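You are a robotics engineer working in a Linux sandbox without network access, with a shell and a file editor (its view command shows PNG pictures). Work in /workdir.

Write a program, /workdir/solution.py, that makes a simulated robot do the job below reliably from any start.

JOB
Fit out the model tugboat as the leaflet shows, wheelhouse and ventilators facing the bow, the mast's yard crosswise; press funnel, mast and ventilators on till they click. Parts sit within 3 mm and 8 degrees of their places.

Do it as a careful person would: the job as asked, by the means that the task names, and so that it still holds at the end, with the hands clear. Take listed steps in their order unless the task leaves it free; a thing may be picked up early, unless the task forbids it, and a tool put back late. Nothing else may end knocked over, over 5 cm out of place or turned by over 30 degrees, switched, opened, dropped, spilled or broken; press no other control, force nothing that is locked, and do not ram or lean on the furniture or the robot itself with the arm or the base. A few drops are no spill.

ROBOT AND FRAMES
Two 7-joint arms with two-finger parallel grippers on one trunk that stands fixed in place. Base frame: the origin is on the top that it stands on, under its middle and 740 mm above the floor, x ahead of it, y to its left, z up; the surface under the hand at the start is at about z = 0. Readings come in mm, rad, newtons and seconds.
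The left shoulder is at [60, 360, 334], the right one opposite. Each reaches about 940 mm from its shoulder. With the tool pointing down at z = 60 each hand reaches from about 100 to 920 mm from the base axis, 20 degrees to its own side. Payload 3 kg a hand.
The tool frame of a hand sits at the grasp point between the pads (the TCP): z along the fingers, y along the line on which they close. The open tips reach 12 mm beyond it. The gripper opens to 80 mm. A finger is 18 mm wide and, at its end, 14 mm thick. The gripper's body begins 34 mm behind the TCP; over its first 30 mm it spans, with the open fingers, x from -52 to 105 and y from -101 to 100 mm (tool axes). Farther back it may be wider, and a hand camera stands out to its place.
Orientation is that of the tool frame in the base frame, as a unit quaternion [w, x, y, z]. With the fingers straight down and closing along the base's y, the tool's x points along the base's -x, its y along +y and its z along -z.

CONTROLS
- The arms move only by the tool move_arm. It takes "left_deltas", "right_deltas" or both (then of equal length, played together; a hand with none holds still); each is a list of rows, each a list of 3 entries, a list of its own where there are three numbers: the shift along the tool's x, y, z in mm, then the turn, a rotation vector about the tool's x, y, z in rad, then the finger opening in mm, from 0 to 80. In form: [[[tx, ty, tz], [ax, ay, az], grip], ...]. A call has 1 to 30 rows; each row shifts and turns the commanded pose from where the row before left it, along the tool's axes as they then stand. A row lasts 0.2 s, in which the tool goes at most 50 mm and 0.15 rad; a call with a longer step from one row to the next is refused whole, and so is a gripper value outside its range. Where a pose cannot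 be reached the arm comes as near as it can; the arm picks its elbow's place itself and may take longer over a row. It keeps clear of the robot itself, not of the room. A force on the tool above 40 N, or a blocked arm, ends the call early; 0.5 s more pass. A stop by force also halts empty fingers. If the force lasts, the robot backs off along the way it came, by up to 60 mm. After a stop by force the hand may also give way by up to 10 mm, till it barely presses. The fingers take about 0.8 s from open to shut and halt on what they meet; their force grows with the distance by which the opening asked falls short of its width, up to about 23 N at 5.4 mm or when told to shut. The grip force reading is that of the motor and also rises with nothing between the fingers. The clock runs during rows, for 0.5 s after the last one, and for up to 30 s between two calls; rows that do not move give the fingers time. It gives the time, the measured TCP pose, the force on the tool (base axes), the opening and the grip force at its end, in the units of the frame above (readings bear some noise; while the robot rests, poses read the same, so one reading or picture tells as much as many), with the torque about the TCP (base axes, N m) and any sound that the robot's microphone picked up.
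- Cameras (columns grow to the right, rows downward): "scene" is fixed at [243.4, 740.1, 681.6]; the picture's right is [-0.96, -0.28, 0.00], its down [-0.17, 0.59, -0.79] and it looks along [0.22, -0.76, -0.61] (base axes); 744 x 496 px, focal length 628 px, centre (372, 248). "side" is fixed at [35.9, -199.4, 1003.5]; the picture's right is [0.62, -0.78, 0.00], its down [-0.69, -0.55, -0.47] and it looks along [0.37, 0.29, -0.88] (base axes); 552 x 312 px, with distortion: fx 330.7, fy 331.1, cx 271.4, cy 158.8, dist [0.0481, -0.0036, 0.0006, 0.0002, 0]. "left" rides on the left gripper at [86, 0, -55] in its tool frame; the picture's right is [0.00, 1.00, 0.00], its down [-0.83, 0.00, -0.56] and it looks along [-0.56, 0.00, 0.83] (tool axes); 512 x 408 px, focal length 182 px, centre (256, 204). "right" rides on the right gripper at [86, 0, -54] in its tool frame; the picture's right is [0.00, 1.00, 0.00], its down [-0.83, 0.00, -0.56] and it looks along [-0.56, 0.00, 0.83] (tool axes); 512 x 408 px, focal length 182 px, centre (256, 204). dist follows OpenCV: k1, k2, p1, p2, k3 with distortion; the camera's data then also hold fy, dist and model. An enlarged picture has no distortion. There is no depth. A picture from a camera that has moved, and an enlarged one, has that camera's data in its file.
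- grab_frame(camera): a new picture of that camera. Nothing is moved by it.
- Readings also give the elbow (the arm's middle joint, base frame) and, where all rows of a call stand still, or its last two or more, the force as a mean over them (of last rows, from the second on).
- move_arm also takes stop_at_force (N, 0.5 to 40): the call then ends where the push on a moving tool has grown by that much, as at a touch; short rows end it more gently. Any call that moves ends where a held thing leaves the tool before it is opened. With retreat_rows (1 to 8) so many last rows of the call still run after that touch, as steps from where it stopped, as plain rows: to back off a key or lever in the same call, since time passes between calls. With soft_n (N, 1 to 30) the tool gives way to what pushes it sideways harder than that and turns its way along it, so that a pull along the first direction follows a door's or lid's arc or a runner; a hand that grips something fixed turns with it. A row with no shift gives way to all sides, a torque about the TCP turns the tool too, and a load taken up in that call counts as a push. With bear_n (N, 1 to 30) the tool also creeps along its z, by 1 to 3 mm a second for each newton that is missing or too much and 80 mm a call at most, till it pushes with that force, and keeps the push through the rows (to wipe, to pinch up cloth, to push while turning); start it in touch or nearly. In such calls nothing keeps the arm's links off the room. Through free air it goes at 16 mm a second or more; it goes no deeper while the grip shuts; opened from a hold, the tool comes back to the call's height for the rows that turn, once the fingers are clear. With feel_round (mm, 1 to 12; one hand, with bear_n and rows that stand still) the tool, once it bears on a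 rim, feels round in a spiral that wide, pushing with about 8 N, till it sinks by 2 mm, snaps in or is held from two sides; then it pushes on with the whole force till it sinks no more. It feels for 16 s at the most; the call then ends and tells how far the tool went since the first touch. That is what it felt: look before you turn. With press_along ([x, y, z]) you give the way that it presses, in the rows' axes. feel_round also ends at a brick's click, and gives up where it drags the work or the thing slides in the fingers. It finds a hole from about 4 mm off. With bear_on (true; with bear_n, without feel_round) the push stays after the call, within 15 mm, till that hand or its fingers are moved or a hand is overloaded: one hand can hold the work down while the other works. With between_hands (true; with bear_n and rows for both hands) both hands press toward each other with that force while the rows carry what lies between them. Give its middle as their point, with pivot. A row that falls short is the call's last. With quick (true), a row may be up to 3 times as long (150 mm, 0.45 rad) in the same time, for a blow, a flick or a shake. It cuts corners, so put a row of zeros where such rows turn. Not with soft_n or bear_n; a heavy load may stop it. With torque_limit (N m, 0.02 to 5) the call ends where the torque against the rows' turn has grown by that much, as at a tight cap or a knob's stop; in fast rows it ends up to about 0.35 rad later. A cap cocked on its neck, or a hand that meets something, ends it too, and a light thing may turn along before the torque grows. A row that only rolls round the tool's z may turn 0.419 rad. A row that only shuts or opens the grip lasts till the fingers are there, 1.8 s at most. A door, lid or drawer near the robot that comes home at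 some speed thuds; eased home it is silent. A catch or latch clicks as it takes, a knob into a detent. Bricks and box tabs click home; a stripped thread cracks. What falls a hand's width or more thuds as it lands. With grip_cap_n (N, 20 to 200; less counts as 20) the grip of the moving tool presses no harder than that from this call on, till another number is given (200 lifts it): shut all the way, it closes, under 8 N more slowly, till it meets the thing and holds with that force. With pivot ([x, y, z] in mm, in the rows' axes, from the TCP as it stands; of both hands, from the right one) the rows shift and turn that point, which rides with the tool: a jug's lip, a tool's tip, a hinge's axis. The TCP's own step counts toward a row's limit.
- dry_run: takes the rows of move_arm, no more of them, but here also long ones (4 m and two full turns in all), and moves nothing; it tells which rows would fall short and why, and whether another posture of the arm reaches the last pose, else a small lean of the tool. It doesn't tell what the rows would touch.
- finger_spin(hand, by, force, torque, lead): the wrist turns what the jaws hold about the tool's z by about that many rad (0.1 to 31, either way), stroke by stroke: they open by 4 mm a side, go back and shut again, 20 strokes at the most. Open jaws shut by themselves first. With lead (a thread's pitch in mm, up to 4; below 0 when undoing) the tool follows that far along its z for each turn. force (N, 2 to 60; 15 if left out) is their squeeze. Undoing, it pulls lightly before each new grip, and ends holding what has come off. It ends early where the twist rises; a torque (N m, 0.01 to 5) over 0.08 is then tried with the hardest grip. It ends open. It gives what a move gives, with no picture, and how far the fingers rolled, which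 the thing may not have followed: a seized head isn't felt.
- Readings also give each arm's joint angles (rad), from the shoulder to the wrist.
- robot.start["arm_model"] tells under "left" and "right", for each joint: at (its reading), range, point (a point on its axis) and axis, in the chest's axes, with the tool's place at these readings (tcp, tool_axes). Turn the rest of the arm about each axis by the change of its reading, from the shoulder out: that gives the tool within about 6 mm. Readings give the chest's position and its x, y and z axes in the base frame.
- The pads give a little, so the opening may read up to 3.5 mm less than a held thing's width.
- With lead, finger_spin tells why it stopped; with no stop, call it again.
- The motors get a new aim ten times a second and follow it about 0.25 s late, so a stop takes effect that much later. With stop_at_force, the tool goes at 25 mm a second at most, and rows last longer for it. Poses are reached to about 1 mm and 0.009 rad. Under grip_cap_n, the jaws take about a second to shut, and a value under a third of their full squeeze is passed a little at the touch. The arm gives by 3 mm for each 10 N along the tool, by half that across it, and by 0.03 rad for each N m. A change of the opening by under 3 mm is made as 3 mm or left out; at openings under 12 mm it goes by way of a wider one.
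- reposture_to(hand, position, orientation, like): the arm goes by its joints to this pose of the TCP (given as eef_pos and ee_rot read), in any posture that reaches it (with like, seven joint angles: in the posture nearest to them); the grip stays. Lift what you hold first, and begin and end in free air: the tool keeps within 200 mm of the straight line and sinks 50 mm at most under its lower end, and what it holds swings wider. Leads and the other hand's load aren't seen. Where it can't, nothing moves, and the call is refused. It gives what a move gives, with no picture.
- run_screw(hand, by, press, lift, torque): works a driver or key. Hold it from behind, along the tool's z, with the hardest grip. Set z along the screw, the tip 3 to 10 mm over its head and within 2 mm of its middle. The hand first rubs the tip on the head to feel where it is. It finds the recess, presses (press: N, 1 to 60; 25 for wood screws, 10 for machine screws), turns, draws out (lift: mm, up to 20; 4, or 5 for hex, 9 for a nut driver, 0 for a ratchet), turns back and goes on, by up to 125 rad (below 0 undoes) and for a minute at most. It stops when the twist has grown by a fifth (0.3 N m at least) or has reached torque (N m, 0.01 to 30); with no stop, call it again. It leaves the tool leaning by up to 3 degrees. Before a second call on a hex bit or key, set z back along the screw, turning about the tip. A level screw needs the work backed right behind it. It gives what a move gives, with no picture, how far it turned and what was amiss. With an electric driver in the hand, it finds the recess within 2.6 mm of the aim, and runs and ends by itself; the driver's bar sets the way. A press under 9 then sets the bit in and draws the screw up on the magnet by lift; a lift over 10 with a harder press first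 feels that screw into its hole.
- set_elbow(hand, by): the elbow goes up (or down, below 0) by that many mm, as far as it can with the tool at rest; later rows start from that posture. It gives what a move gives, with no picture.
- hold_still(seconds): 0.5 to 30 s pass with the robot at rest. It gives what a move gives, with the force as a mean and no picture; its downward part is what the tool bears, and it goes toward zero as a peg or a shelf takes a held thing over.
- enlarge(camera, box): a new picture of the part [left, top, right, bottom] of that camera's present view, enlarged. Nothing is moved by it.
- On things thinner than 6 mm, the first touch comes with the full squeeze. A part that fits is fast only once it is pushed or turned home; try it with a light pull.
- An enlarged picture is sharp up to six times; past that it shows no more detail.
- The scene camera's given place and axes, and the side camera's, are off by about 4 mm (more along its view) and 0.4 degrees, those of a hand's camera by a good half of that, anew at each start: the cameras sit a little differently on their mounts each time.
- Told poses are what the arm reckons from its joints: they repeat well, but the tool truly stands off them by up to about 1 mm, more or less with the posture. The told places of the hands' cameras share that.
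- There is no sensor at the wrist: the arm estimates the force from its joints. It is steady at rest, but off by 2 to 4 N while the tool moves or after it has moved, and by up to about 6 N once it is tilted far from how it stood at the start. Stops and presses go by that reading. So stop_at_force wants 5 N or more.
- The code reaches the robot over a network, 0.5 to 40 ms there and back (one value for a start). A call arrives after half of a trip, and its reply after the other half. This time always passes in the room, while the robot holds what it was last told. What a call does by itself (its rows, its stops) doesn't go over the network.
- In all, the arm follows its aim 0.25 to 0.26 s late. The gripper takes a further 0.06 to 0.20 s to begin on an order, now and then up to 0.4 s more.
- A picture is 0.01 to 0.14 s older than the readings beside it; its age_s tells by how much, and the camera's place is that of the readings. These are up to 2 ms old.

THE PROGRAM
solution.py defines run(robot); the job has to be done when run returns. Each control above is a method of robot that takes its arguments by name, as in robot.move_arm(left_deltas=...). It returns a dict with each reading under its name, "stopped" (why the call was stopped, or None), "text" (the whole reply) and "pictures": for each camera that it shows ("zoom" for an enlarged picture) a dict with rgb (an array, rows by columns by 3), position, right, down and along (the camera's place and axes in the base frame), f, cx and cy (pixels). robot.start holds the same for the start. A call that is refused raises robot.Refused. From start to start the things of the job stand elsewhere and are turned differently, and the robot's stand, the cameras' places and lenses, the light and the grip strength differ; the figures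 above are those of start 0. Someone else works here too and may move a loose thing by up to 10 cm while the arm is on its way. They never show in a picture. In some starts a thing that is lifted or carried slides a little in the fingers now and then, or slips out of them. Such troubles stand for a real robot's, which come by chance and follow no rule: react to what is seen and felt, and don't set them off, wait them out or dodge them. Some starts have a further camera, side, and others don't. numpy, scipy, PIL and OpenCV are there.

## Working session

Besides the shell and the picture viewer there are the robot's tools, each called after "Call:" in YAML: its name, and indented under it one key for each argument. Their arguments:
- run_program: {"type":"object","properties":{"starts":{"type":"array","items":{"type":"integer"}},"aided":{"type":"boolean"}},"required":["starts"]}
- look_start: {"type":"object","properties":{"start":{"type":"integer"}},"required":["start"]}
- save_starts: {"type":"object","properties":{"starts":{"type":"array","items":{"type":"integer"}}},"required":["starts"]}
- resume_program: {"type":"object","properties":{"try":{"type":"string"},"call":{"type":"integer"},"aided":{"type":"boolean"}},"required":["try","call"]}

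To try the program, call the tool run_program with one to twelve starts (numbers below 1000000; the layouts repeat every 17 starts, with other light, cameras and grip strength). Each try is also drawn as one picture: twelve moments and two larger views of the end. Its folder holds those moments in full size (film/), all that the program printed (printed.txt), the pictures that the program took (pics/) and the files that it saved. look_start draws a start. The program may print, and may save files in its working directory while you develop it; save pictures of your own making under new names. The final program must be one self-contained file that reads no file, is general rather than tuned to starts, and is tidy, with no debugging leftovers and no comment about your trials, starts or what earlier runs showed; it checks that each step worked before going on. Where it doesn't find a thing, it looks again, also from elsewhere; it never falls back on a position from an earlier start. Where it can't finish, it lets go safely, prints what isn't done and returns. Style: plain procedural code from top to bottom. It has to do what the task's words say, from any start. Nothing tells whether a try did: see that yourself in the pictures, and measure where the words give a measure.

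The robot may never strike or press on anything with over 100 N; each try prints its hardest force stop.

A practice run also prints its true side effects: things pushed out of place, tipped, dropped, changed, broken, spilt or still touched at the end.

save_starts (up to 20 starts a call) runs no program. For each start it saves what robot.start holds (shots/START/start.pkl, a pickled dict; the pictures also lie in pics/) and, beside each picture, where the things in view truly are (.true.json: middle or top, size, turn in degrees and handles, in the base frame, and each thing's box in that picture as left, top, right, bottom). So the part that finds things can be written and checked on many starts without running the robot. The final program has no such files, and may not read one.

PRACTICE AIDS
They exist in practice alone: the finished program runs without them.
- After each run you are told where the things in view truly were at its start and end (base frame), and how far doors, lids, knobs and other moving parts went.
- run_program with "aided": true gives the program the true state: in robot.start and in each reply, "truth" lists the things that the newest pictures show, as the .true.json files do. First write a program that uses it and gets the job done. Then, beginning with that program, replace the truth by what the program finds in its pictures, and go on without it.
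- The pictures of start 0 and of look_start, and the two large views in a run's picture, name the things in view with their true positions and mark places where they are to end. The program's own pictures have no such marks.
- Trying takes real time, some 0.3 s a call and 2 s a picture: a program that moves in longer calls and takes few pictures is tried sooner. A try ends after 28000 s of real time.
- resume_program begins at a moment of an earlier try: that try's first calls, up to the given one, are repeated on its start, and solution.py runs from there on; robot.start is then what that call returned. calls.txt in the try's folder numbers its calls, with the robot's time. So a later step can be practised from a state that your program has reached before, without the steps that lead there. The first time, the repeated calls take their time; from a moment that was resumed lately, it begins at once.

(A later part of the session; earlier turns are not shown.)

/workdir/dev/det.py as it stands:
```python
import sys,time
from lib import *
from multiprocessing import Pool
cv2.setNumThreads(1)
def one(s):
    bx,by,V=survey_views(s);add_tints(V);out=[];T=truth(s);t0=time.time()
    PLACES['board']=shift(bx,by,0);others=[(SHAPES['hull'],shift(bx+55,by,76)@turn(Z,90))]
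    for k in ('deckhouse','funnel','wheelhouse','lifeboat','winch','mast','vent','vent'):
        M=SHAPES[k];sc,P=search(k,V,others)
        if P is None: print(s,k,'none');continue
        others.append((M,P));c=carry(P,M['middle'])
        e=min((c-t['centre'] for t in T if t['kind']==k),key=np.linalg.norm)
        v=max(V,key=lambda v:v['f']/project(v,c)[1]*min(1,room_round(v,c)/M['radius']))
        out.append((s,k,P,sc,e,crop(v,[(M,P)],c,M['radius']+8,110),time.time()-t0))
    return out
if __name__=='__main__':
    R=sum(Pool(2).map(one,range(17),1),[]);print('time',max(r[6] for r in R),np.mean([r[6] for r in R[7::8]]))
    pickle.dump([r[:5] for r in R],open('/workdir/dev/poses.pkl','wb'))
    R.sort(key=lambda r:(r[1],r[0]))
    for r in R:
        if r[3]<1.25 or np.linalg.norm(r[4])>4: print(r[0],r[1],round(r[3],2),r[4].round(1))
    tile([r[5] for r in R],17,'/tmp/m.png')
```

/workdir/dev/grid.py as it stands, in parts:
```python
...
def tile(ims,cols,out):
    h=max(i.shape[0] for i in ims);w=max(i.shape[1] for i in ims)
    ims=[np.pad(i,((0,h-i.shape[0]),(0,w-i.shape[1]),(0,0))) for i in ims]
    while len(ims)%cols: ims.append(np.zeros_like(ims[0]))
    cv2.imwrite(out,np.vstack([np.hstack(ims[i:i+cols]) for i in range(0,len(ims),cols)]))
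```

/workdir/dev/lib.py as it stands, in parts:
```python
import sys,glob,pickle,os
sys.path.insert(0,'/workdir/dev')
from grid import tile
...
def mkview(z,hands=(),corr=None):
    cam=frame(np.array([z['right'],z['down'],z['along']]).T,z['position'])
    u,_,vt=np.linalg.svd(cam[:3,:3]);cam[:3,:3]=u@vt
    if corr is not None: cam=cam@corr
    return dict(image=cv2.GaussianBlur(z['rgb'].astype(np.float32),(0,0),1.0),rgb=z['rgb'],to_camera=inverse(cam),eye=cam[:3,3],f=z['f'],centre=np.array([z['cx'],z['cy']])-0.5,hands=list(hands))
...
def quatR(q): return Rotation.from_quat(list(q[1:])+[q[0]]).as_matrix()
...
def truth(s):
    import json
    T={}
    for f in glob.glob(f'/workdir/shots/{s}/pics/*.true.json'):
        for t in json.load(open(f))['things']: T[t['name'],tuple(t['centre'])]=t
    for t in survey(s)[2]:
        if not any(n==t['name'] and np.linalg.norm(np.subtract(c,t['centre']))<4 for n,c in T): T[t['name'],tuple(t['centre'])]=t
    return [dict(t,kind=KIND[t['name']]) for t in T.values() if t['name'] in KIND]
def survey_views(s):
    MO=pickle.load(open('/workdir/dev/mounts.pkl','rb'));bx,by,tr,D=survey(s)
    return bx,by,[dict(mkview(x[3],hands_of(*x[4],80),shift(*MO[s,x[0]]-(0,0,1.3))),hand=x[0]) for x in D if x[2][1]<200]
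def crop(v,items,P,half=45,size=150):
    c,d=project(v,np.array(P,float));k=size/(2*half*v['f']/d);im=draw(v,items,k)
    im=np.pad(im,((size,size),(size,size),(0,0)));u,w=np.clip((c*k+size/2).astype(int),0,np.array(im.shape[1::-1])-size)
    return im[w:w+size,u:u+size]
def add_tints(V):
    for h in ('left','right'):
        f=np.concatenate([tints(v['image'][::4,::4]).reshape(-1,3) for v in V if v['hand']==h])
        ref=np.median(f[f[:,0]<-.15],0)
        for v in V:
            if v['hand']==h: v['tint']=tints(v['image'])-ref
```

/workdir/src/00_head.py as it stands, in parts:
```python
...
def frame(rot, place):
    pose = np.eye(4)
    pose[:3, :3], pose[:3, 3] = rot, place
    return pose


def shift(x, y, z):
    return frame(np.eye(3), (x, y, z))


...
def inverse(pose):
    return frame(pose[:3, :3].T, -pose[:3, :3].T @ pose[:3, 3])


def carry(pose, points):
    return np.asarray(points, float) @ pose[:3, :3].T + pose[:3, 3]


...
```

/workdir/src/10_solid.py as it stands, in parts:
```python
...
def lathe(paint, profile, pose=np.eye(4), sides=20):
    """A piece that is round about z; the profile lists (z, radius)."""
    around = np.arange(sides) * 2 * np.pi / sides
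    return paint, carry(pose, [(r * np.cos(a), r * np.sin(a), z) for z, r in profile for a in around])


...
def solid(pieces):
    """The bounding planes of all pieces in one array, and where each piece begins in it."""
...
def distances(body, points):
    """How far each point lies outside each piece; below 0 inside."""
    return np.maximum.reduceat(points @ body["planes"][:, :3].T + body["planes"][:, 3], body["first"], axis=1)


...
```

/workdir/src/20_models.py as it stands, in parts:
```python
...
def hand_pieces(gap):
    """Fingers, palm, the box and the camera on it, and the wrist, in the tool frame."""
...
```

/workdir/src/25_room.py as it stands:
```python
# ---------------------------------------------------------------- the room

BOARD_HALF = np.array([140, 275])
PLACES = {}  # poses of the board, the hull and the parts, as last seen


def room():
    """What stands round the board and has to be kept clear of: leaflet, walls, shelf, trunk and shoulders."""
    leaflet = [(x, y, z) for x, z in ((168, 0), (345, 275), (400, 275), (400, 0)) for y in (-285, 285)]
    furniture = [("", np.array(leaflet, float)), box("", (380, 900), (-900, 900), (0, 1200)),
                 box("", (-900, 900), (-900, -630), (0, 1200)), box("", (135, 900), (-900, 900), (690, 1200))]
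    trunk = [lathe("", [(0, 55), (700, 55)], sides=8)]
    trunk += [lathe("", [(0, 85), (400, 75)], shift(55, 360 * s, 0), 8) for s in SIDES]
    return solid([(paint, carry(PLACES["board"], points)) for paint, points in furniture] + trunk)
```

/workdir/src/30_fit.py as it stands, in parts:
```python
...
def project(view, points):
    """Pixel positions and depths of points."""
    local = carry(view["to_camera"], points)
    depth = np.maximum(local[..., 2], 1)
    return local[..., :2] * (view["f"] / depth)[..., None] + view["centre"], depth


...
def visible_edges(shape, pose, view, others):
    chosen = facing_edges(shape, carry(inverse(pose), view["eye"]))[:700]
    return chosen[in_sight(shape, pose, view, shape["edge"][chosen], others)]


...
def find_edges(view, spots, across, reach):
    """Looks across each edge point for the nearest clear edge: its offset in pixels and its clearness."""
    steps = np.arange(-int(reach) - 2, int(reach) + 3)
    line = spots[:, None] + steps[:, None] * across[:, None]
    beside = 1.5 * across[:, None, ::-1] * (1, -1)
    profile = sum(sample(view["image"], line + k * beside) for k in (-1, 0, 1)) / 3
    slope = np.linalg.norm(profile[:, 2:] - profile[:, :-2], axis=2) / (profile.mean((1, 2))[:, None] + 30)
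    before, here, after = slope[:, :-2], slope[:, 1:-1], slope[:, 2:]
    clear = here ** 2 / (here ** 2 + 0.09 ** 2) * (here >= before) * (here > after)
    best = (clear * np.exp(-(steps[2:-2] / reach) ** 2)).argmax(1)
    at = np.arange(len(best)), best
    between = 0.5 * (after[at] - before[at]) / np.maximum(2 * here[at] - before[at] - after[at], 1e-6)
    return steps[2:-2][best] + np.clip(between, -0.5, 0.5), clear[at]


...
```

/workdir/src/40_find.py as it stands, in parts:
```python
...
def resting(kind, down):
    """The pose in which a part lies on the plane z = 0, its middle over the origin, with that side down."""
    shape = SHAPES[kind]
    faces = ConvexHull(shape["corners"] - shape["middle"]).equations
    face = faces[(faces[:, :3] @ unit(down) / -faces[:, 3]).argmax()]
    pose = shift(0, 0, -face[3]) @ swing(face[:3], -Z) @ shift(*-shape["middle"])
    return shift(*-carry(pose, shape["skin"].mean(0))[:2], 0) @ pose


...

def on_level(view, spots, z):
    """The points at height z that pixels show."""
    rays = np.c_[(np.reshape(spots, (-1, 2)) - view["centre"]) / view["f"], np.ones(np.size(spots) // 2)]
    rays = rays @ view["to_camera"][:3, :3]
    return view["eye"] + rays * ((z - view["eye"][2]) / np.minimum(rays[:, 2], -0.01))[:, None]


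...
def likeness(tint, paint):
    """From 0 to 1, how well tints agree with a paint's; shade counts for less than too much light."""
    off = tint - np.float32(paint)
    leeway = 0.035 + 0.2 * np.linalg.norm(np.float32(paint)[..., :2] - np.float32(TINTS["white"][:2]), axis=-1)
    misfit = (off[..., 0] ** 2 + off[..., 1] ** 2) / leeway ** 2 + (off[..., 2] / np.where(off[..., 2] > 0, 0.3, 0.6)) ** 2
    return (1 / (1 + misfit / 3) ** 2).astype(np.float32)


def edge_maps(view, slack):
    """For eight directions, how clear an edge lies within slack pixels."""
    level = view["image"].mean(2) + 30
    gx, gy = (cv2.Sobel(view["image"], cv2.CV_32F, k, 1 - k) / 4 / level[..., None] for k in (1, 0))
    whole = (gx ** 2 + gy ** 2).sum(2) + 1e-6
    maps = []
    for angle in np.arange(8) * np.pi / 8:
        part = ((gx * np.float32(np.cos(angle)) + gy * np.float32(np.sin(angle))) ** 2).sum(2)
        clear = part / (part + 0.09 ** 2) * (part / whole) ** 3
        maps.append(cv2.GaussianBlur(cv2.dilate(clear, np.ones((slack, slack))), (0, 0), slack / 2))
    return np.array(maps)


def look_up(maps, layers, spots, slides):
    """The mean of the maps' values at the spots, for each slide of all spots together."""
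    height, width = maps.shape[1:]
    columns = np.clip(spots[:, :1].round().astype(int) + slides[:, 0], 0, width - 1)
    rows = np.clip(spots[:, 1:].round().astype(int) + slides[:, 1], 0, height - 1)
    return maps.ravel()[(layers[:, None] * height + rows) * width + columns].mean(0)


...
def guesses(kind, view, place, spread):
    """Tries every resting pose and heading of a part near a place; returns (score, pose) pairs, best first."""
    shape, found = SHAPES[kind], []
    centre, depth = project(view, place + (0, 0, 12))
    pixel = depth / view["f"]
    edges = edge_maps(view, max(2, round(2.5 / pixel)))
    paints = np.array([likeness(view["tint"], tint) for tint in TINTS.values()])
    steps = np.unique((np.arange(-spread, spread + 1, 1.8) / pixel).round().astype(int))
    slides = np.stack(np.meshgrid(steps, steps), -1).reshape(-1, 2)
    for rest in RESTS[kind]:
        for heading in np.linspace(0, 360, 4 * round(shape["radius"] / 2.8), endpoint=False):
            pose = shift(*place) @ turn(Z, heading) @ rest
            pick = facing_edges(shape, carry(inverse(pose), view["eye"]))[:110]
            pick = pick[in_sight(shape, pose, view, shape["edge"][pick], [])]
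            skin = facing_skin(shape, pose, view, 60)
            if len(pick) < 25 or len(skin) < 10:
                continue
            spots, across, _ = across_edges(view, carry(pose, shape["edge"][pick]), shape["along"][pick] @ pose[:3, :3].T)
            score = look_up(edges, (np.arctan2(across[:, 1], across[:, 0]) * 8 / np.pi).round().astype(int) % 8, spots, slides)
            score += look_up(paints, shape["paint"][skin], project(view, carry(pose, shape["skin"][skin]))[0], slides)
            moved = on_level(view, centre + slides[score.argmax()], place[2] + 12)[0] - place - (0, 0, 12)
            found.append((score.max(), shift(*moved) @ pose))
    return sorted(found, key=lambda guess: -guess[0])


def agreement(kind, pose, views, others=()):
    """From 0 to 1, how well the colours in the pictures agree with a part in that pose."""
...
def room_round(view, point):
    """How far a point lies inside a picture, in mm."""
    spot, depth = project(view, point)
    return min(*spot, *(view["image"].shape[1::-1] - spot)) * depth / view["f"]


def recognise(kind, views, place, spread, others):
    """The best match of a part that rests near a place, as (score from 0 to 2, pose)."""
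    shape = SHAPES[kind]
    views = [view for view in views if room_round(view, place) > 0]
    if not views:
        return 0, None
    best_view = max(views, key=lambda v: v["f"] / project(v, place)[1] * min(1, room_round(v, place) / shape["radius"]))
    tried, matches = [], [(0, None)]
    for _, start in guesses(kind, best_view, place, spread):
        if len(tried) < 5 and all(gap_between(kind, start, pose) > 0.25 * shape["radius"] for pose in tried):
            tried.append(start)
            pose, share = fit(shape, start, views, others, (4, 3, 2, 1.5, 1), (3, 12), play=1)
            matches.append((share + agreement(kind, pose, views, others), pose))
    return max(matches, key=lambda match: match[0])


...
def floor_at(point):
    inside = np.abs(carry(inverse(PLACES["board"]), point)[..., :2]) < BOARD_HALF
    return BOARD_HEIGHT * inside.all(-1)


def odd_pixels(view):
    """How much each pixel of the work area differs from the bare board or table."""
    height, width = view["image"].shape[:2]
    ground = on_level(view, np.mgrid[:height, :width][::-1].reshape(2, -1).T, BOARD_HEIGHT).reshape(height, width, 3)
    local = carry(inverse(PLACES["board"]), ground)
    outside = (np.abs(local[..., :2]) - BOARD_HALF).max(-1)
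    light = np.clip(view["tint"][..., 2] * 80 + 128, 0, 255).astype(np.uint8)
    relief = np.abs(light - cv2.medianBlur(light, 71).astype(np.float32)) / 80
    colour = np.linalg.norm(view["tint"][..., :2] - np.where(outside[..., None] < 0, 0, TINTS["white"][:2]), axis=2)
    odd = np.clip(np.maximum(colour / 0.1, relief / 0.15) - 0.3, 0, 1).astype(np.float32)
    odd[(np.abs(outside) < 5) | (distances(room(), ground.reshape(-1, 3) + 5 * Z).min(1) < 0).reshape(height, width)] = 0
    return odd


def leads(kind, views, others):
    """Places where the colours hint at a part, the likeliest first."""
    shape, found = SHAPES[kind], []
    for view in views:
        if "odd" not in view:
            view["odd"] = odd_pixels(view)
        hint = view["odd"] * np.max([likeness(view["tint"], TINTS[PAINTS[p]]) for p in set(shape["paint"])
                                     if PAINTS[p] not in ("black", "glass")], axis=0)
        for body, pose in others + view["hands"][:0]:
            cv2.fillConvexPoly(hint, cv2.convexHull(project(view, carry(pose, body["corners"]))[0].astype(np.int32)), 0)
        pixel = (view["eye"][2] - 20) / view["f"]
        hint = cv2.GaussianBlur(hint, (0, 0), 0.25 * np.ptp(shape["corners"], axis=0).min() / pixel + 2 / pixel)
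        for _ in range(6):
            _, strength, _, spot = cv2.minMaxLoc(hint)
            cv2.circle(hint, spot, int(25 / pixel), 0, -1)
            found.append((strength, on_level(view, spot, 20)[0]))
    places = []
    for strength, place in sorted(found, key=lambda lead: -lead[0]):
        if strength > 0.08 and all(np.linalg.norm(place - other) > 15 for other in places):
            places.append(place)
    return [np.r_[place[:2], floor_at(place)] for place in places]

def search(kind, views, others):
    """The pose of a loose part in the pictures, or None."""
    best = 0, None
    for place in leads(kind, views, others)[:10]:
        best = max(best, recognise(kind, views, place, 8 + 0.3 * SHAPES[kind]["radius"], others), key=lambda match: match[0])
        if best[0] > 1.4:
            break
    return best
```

View /tmp/m.png

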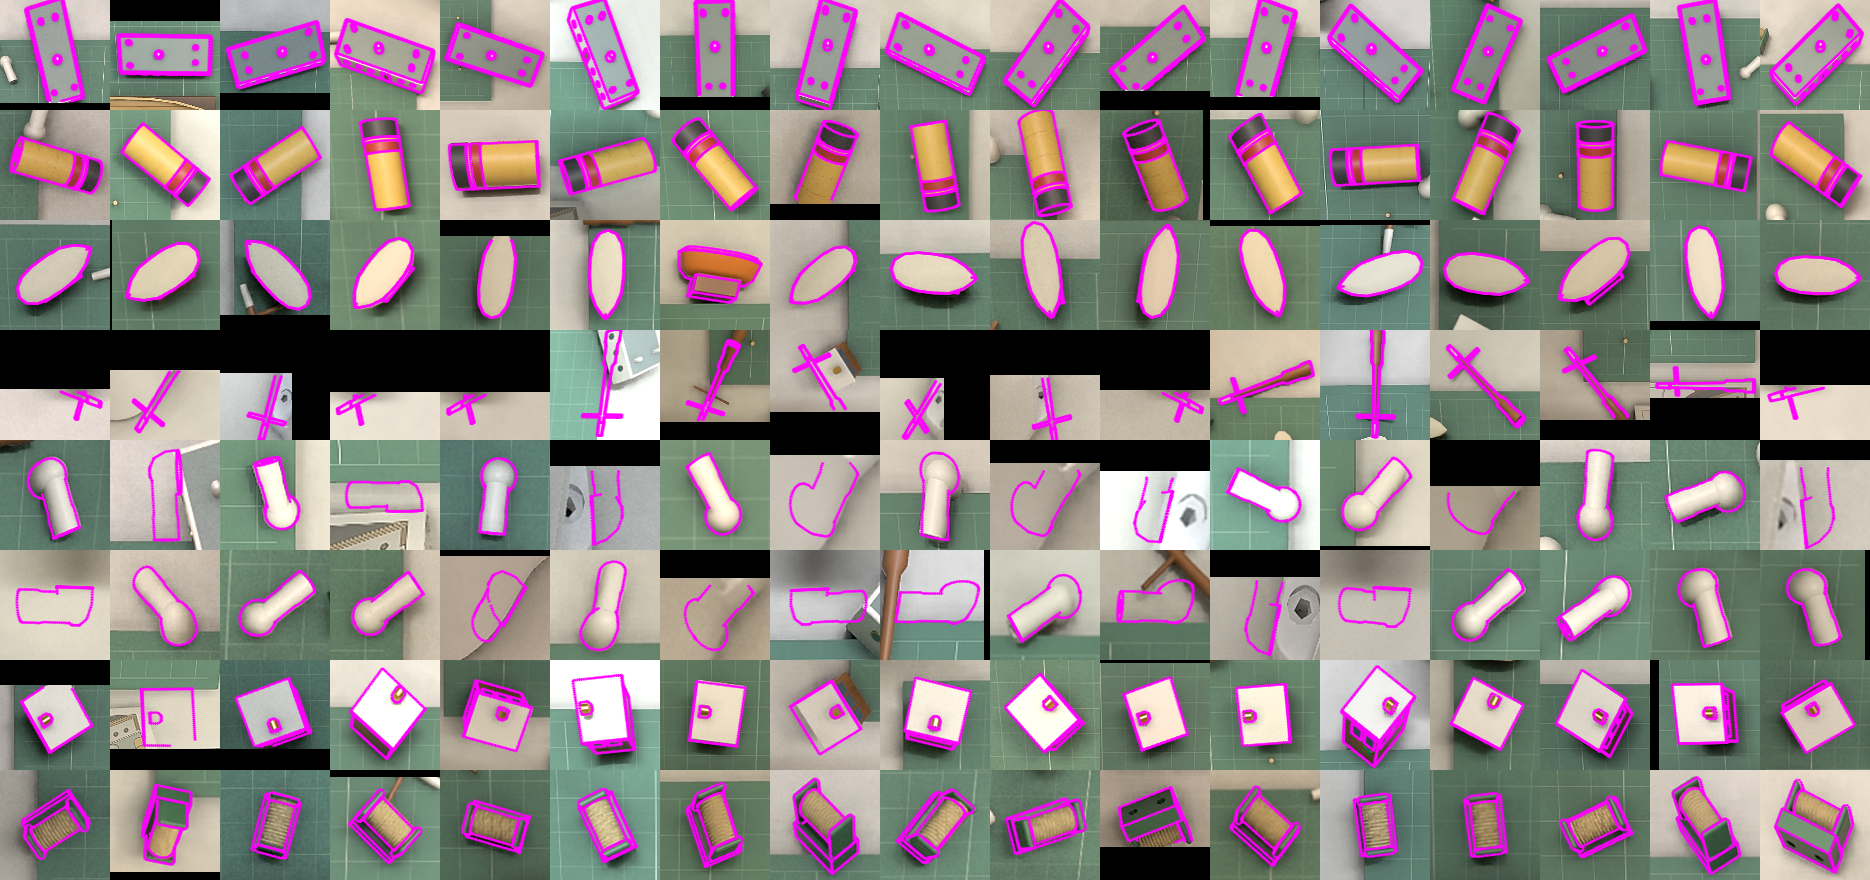

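```bash
cd /workdir && python3 - <<'E'
s=open('src/40_find.py').read()
i=s.index('def odd_pixels');j=s.index('def search')
s=s[:i]+'''def odd_pixels(view):
    """How much each pixel of the work area differs from the bare board or table, in colour or by edges round it."""
    height, width = view["image"].shape[:2]
    ground = on_level(view, np.mgrid[:height, :width][::-1].reshape(2, -1).T, BOARD_HEIGHT)
    outside = (np.abs(carry(inverse(PLACES["board"]), ground)[:, :2]) - BOARD_HALF).max(1).reshape(height, width)
    usable = (np.abs(outside) > 5) & (distances(room(), ground).min(1) > 8).reshape(height, width)
    colour = np.linalg.norm(view["tint"][..., :2] - np.where(outside[..., None] < 0, 0, TINTS["white"][:2]), axis=2)
    edges = [cv2.GaussianBlur(edge * usable, (0, 0), 8 * view["f"] / view["eye"][2]) for edge in edge_maps(view, 1)]
    return usable * np.clip(np.maximum(colour / 0.1 - 0.3, (outside > 0) * np.sort(edges, 0)[2] / 0.03), 0, 1)


def leads(kind, views, others):
    """Places where the pictures hint at a part, the likeliest first."""
    found, places = [], []
    for view in views:
        if "odd" not in view:
            view["odd"] = odd_pixels(view).astype(np.float32)
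        pixel = (view["eye"][2] - 20) / view["f"]
        for paint, size in SIGNS[kind].items():
            hint = view["odd"] * likeness(view["tint"], TINTS[paint])
            for body, pose in others:
                cv2.fillConvexPoly(hint, cv2.convexHull(project(view, carry(pose, body["corners"]))[0].astype(np.int32)), 0)
            hint = cv2.GaussianBlur(hint, (0, 0), size / pixel)
            for _ in range(4):
                _, strength, _, spot = cv2.minMaxLoc(hint)
                cv2.circle(hint, spot, int(25 / pixel), 0, -1)
                found.append((strength / (1 + (paint == "white")), on_level(view, spot, 20)[0]))
    for strength, place in sorted(found, key=lambda lead: -lead[0]):
        if strength > 0.05 and all(np.linalg.norm(place - other) > 15 for other in places):
            places.append(place)
    return [np.r_[place[:2], floor_at(place)] for place in places]


'''+s[j:]
s=s.replace('''def on_level(''','''# The paints that give a part away, and the size of their patches.
SIGNS = dict(deckhouse=dict(slate=18, white=14), wheelhouse=dict(brass=2, brown=8, white=12), winch=dict(rope=6, green=8),
             lifeboat=dict(cream=8, orange=5), funnel=dict(yellow=9), vent=dict(white=6, red=4), mast=dict(brown=5))


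def on_level(''',1)
s=s.replace('level = view["image"].mean(2) + 30','level = view["image"].mean(2) + 60').replace('part + 0.09 ** 2','part + 0.05 ** 2')
s=s.replace('''score += look_up(paints''','''score += 0.7 * look_up(paints''')
s=s.replace('''matches.append((share + agreement(kind, pose, views, others), pose))''','''whole = np.clip(0.6 + 0.5 * room_round(best_view, carry(pose, shape["middle"])) / shape["radius"], 0.5, 1)
            matches.append((share * agreement(kind, pose, views, others) ** 0.5 * whole, pose))''')
s=s.replace("best[0] > 1.4","best[0] > 0.65").replace("8 + 0.3 * SHAPES[kind]","8 + 0.35 * SHAPES[kind]")
s=s.replace('''shift(*-carry(pose, shape["skin"].mean(0))[:2], 0) @ pose''','''shift(*-carry(pose, np.median(shape["skin"], 0) * (1, 1, 0.75))[:2], 0) @ pose''')
open('src/40_find.py','w').write(s)
s=open('src/30_fit.py').read()
s=s.replace("[:, None] + 30)","[:, None] + 60)").replace("here ** 2 + 0.09 ** 2","here ** 2 + 0.05 ** 2")
open('src/30_fit.py','w').write(s)
s=open('src/25_room.py').read()
s=s.replace('''lathe("", [(0, 85), (400, 75)], shift(55, 360 * s, 0), 8) for s in SIDES]''','''lathe("", [(0, 100), (60, 80), (400, 75)], shift(45, 360 * s, 0), 8) for s in SIDES]''')
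open('src/25_room.py','w').write(s)
E
cd dev; sed -i 's/r\[3\]<1.25 or np.linalg.norm(r\[4\])>4/r[3]<.5 or np.linalg.norm(r[4])>6/' det.py; export OMP_NUM_THREADS=1 OPENBLAS_NUM_THREADS=1; timeout 570 python3 det.py; python3 -c "
from lib import *
for s in range(17):
  for t in truth(s):
    c=t['centre'];d=np.hypot(c[0]-45,abs(c[1])-360)
    if d<170 or np.hypot(*c[:2])<140: print(s,t['kind'],c,round(d),end='; ')
"
```

```text
time 76.37350535392761 55.79831720800961
0 mast 0.45 [-0.6  1.2 -0.8]
3 mast 0.47 [-1.4  0.6 -0.9]
4 mast 0.5 [-0.1 -1.4 -1.2]
5 mast 0.45 [-2.4  0.3  0.5]
10 mast 0.48 [-0.6  0.6 -0.7]
11 mast 0.44 [-1.7  0.4 -2.3]
12 mast 0.45 [-0.2  0.4 -2.5]
13 mast 0.48 [-3.   0.8 -0.5]
14 mast 0.45 [-1.2 -0.9 -2.5]
0 vent 0.47 [ 0.1  2.1 -5.7]
0 vent 0.42 [  25.8 -311.9   -3.6]
1 vent 0.45 [ 65.6 -50.7  -8.2]
1 vent 0.38 [ 102.4 -460.     3.6]
2 vent 0.54 [ 175.6 -276.3   -9.2]
2 vent 0.44 [ 187.5 -302.4   -7.3]
3 vent 0.47 [3.7 1.4 1.4]
3 vent 0.46 [ 1.6  0.7 -1.6]
4 vent 0.44 [-0.2 11.   2.8]
4 vent 0.49 [-0.  10.   3.4]
5 vent 0.64 [ 1.8  2.  -6.9]
5 vent 0.45 [  0.5   4.8 -10.3]
6 vent 0.5 [-12.8  -3.6  10. ]
7 vent 0.38 [ 262.6 -375.    -7.7]
7 vent 0.37 [ 238.7 -441.    -7.1]
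8 vent 0.49 [-3.1  0.4 -4.2]
8 vent 0.48 [-2.2 -0.2 -5.4]
9 vent 0.41 [ 175.1 -225.1   -8.4]
10 vent 0.41 [-3.4 11.4 -1.2]
11 vent 0.45 [-2.   3.6 -5.6]
11 vent 0.37 [-35.9   2.5  -0.7]
12 vent 0.58 [-0.5  0.9 -8. ]
12 vent 0.54 [ 0.6  1.  -6.3]
13 vent 0.52 [-3.8  2.4 -4.2]
13 vent 0.45 [-3.8  2.7  1.7]
14 vent 0.48 [ 8.5 -9.6 15.8]
15 vent 0.34 [-138.1 -126.    -9.2]
16 vent 0.43 [-108.8  -61.1   -8.5]
16 vent 0.35 [-110.2 -187.6  -11. ]
1 wheelhouse 0.47 [-2.8  0.5 -2.5]
4 wheelhouse 0.25 [-271.7  500.8  -14.6]
5 wheelhouse 0.46 [-2.   0.8 -3.6]
7 wheelhouse 0.46 [ 4.3 -5.1 -2.4]
1 winch 0.41 [ 0.5  0.3 -2.4]
3 winch 0.5 [-1.6 -0.2 -5.6]
4 winch 0.48 [ 0.1 -1.2 -5.2]
8 winch 0.47 [ 0.   0.5 -3.1]
9 winch 0.47 [-1.1  0.6 -3.9]
10 winch 0.39 [-112.1   91.2   10.4]
11 winch 0.44 [-1.6 -0.9 -3.4]
13 winch 0.48 [-2.2  1.2 -3.1]
14 winch 0.47 [-1.1  0.7 -3. ]
8 wheelhouse [197.0, -307.0, 34.0] 161; 9 funnel [177.0, 256.0, 23.0] 168; 12 wheelhouse [99.0, -65.0, 30.0] 300; 
```

View /tmp/m.png

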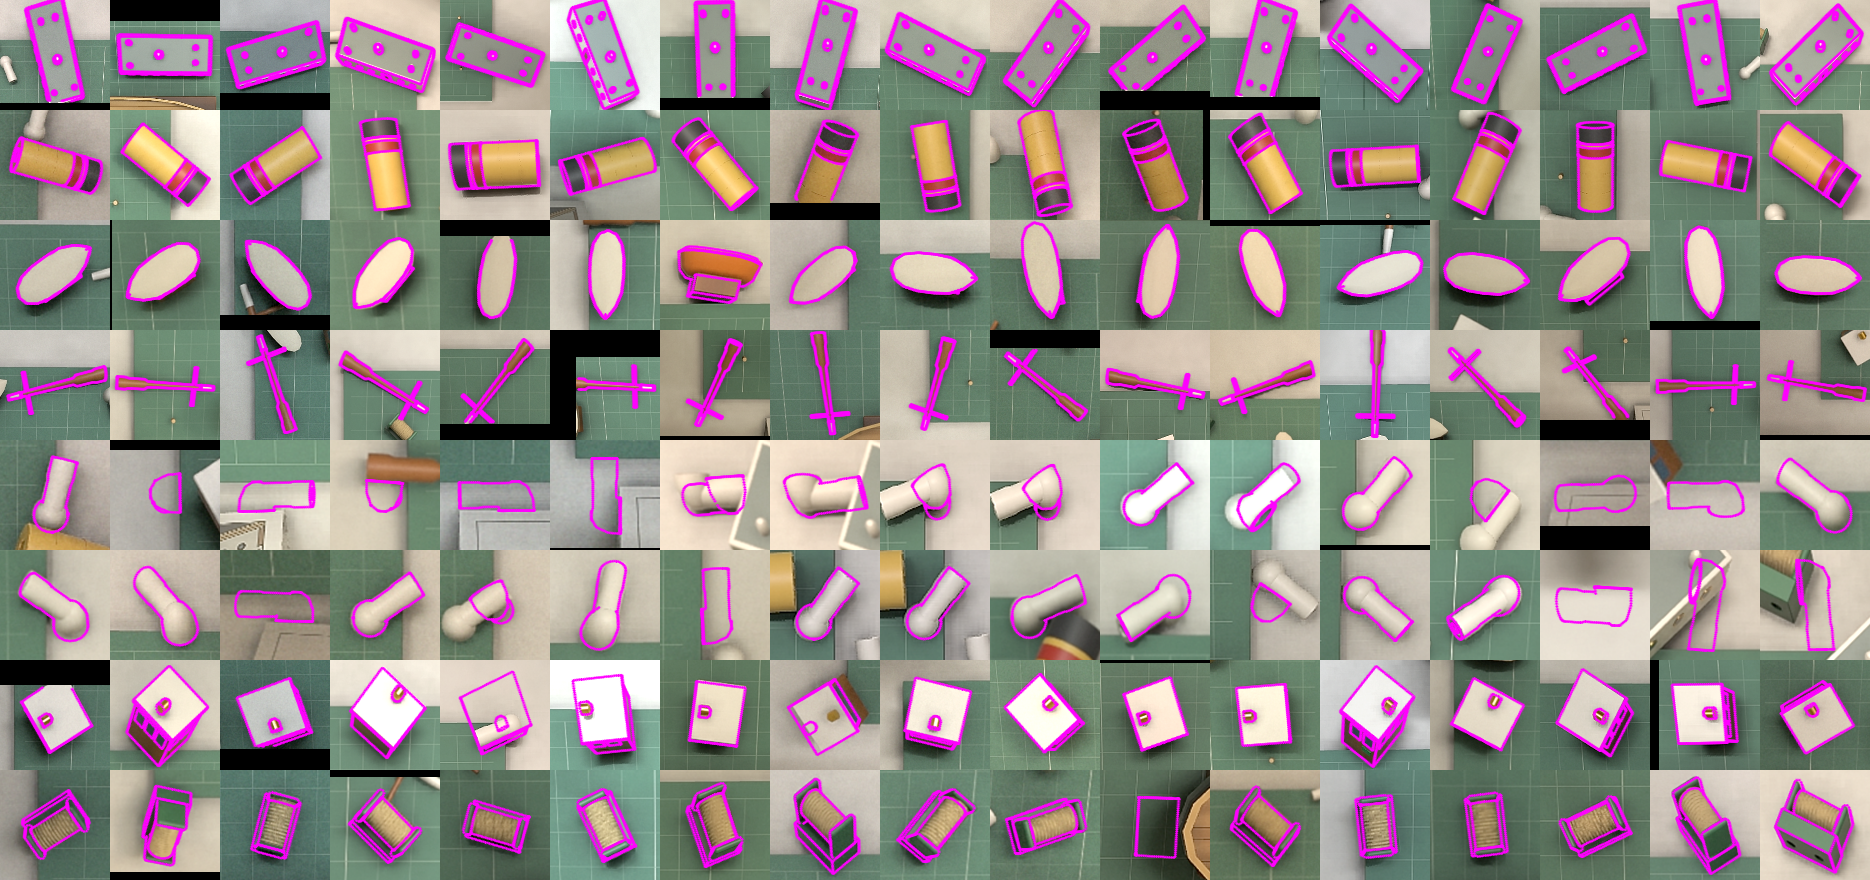

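```bash
cd /workdir/dev && cat > /tmp/a.py <<'E'
import sys,time; sys.path.insert(0,'/workdir/dev')
from lib import *
bx,by,V=survey_views(16);add_tints(V);PLACES['board']=shift(bx,by,0)
ims=[]
for v in (V[0],V[6],V[8]):
    o=odd_pixels(v)*likeness(v['tint'],TINTS['white']);ims+=[v['rgb'][:,:,::-1],np.repeat((o*255).astype(np.uint8)[...,None],3,2)]
T=[t for t in truth(16) if t['kind']=='vent'];print(T[0]['centre'],T[1]['centre'],bx,by)
for t in T:
    sc,P=recognise('vent',V,np.r_[t['centre'][:2],9],8,[]);c=carry(P,SHAPES['vent']['middle']);print(sc,c)
    v=max(V,key=lambda v:v['f']/project(v,c)[1]*min(1,room_round(v,c)/20))
    ims.append(crop(v,[(SHAPES['vent'],P)],c,26,408))
tile(ims,4,'/tmp/m.png');cv2.imwrite('/tmp/m.png',cv2.resize(cv2.imread('/tmp/m.png'),None,fx=.75,fy=.75,interpolation=cv2.INTER_AREA))
E
python3 /tmp/a.py
```

```text
[303.0, 262.0, 16.0] [404.0, 284.0, 16.0] 355.0 41.0
0.6703671601613156 [302.03533515 261.16366931  10.56684419]
0.6838090914305496 [404.71583734 283.65229332  11.05127869]
```

View /tmp/m.png

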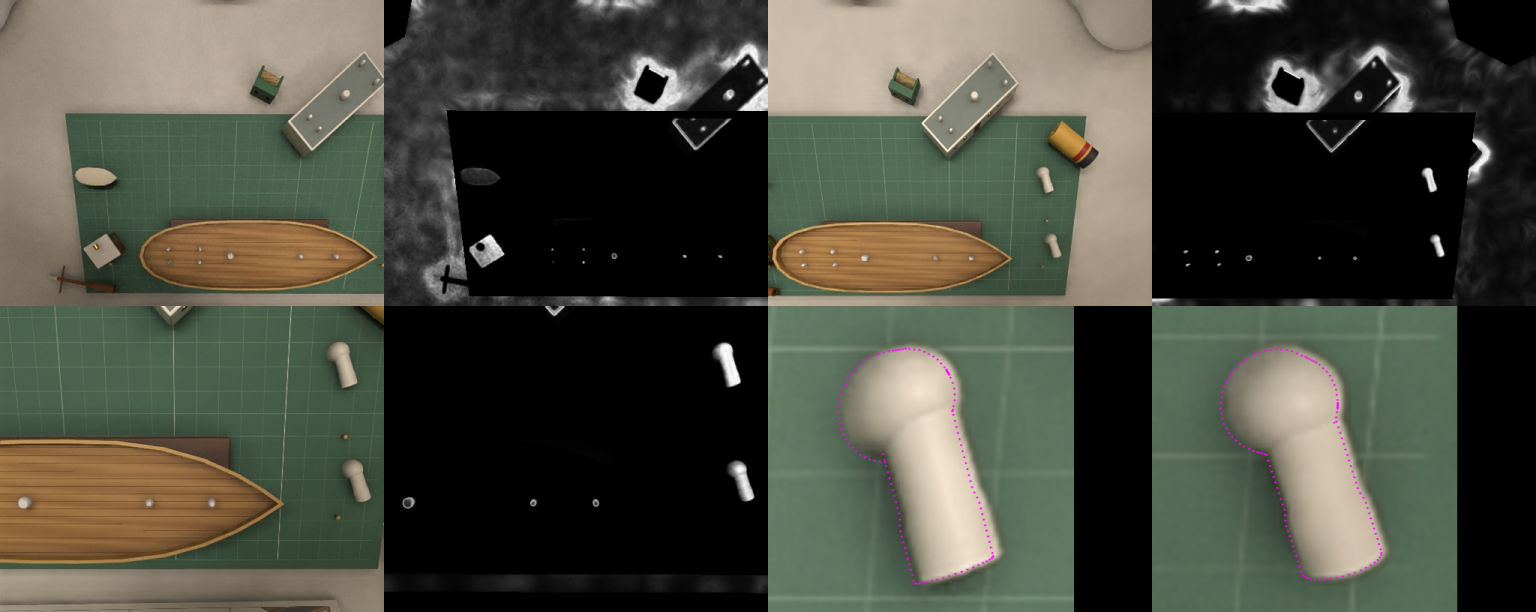

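```bash
cd /workdir && python3 - <<'E'
s=open('src/40_find.py').read()
i=s.index('def odd_pixels');j=s.index('def search')
s=s[:i]+'''def chart(view):
    """Marks in a view the free ground, the part of it that is table, and what has neither's colour."""
    height, width = view["image"].shape[:2]
    ground = on_level(view, np.mgrid[:height, :width][::-1].reshape(2, -1).T, BOARD_HEIGHT)
    outside = (np.abs(carry(inverse(PLACES["board"]), ground)[:, :2]) - BOARD_HALF).max(1).reshape(height, width)
    colour = np.linalg.norm(view["tint"][..., :2] - np.where(outside[..., None] < 0, 0, TINTS["white"][:2]), axis=2)
    view["free"] = (np.abs(outside) > 4) & (distances(room(), ground).min(1) > 10).reshape(height, width)
    view["table"] = outside > 0
    view["odd"] = np.clip(colour / 0.1 - 0.3, 0, 1).astype(np.float32)


def peaks(view, hint, size):
    pixel = (view["eye"][2] - 20) / view["f"]
    hint = cv2.GaussianBlur(hint.astype(np.float32), (0, 0), size / pixel)
    for _ in range(4):
        _, strength, _, spot = cv2.minMaxLoc(hint)
        cv2.circle(hint, spot, int(25 / pixel), 0, -1)
        yield strength, on_level(view, spot, 20)[0]


def leads(kind, views, others):
    """Places where the pictures hint at a part, the likeliest first."""
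    found, places = [], []
    for view in views:
        if "odd" not in view:
            chart(view)
        free = view["free"].astype(np.uint8)
        for body, pose in others:
            cv2.fillConvexPoly(free, cv2.convexHull(project(view, carry(pose, body["corners"]))[0].astype(np.int32)), 0)
        free = cv2.erode(free, np.ones((7, 7)))
        for paint, size in SIGNS[kind].items():
            found += peaks(view, free * view["odd"] * likeness(view["tint"], TINTS[paint]), size)
        if "white" in SIGNS[kind]:  # on the table a white part shows only by edges that run all ways
            edges = [cv2.GaussianBlur(edge * free * view["table"], (0, 0), 9 * view["f"] / view["eye"][2])
                     for edge in edge_maps(view, 1)]
            found += peaks(view, 8 * np.sort(edges, 0)[:5].mean(0), 1)
    for strength, place in sorted(found, key=lambda lead: -lead[0]):
        if strength > 0.04 and all(np.linalg.norm(place - other) > 15 for other in places):
            places.append(place)
    return [np.r_[place[:2], floor_at(place)] for place in places]


'''+s[j:]
s=s.replace('''            whole = np.clip(0.6 + 0.5 * room_round(best_view, carry(pose, shape["middle"])) / shape["radius"], 0.5, 1)
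            matches.append((share * agreement(kind, pose, views, others) ** 0.5 * whole, pose))''','''            seen = min(1, shape["length"][visible_edges(shape, pose, best_view, others)].sum() / (4.5 * shape["radius"]))
            matches.append((share * seen * agreement(kind, pose, views, others) ** 0.5, pose))''')
s=s.replace("best[0] > 0.65","best[0] > 0.6")
open('src/40_find.py','w').write(s)
E
cd dev; export OMP_NUM_THREADS=1 OPENBLAS_NUM_THREADS=1; sed -i 's/r\[3\]<.5 or np.linalg.norm(r\[4\])>6/r[3]<.42 or np.linalg.norm(r[4][:2])>4/' det.py; timeout 570 python3 det.py
```

```text
time 83.09417271614075 64.23828781352324
4 deckhouse 0.45 [ 4.4 13.7 -7.4]
12 deckhouse 0.39 [169.4 207.6 -10.7]
13 funnel 0.6 [-3.8  1.8 -2.8]
2 vent 0.54 [ 175.5 -276.2   -9. ]
3 vent 0.46 [3.8 1.4 1.6]
11 vent 0.46 [-2.3  3.5 -6.7]
12 vent 0.41 [-134.4 -274.8   -7.1]
13 vent 0.52 [-3.8  2.4 -4.1]
13 vent 0.45 [-3.8  2.7  1.6]
4 wheelhouse 0.38 [ 1.7 -4.1 -5.7]
7 wheelhouse 0.5 [ 4.8 -7.1  1.3]
1 winch 0.41 [ 0.5  0.3 -2.4]
10 winch 0.39 [-111.8   91.3   10.4]
```

View /tmp/m.png

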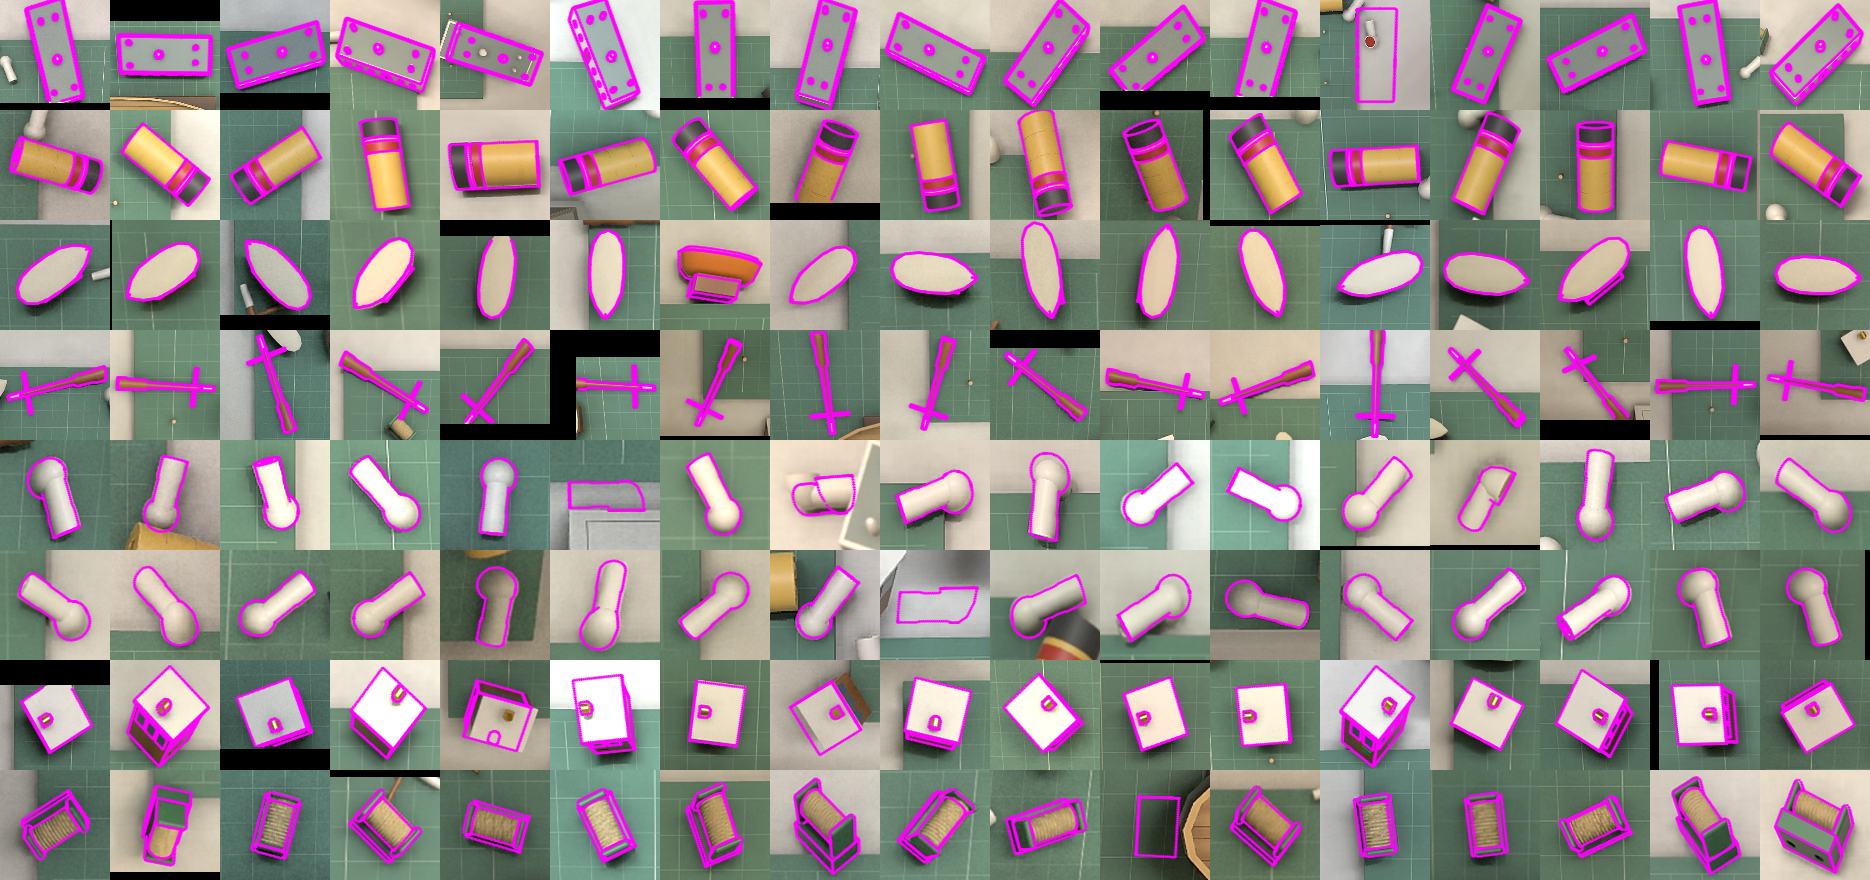

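```bash
cd /workdir
cd dev; python3 -c "
from lib import *
np.set_printoptions(precision=2,suppress=True,linewidth=170)
d=pickle.load(open('../shots/0/start.pkl','rb'));m=d['arm_model']['left']
for k in m: print(k,np.array(m[k]).tolist())
print([k for k in d])
"; cat ../runs/006_start0/calls.txt | sed -n 1,12p | cut -c1-200
```

```text
at [0.11135, 0.14434, 0.07679, 1.88705, -0.01222, 1.1116, 0.19303]
range [[-2.86234, 2.86234], [-1.72788, 1.72788], [-2.86234, 2.86234], [0.10472, 3.03687], [-2.86234, 2.86234], [-0.57596, 3.12414], [-3.64774, 2.07694]]
point [[60.0, 360.0, 0.0], [60.0, 360.0, 0.0], [105.2, 354.9, 312.8], [185.4, 339.6, 300.9], [559.2, 267.6, 204.3], [559.2, 267.6, 204.3], [645.5, 250.7, 97.2]]
axis [[0.0, 0.0, -1.0], [0.1112, 0.9938, 0.0], [-0.1429, 0.016, -0.9896], [0.1864, 0.9824, -0.011], [-0.8794, 0.1718, 0.444], [0.1917, 0.9815, -0.0001], [0.0009, -0.0001, 1.0]]
slides [False, False, False, False, False, False, False]
tcp [645.4, 250.8, -2.8]
tool_axes [[-1.0, -0.0002, 0.0009], [-0.0002, 1.0, 0.0001], [-0.0009, 0.0001, -1.0]]
['stopped', 'text', 'time', 'left_eef_pos', 'left_ee_rot', 'left_wrist_force', 'left_moment', 'left_finger_gap', 'left_grip_force', 'left_joint angles', 'left_elbow', 'right_eef_pos', 'right_ee_rot', 'right_wrist_force', 'right_moment', 'right_finger_gap', 'right_grip_force', 'right_joint angles', 'right_elbow', 'chest position', 'chest axes', 'pictures', 'arm_model']
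1 2.0 s reposture_to
2 3.2 s reposture_to
3 3.2 s enlarge
4 5.0 s reposture_to
5 5.0 s enlarge
6 8.8 s reposture_to
7 8.8 s enlarge
8 13.8 s reposture_to
9 13.8 s enlarge
10 20.5 s reposture_to
11 20.5 s enlarge
12 25.2 s reposture_to
```

```bash
cd /workdir/dev; cat > /tmp/a.py <<'E'
import sys,time; sys.path.insert(0,'/workdir/dev')
from lib import *
H=solid(hand_pieces(80));ims=[]
def cam(z):
    v=mkview(z);return v
for s,c in ((0,'scene'),(12,'scene')):
    d=pickle.load(open(f'/workdir/shots/{s}/start.pkl','rb'));v=mkview(d['pictures'][c]);im=v['rgb'][:,:,::-1].copy()
    for h in ('left','right'):
        T=frame(quatR(d[h+'_ee_rot']),d[h+'_eef_pos'])
        for _,p in hand_pieces(80):
            cv2.polylines(im,[cv2.convexHull(project(v,carry(T,p))[0].astype(np.int32))],True,(255,0,255),1)
        for p in carry(frame(np.transpose(d['chest axes']),d['chest position']),d['arm_model'][h]['point']):
            u,dep=project(v,p)
            if dep>50: cv2.circle(im,tuple(u.astype(int)),int(70*v['f']/dep),(0,255,255),1)
    ims.append(im)
tile(ims,2,'/tmp/m.png')
E
python3 /tmp/a.py
```

```text
(no output)
```

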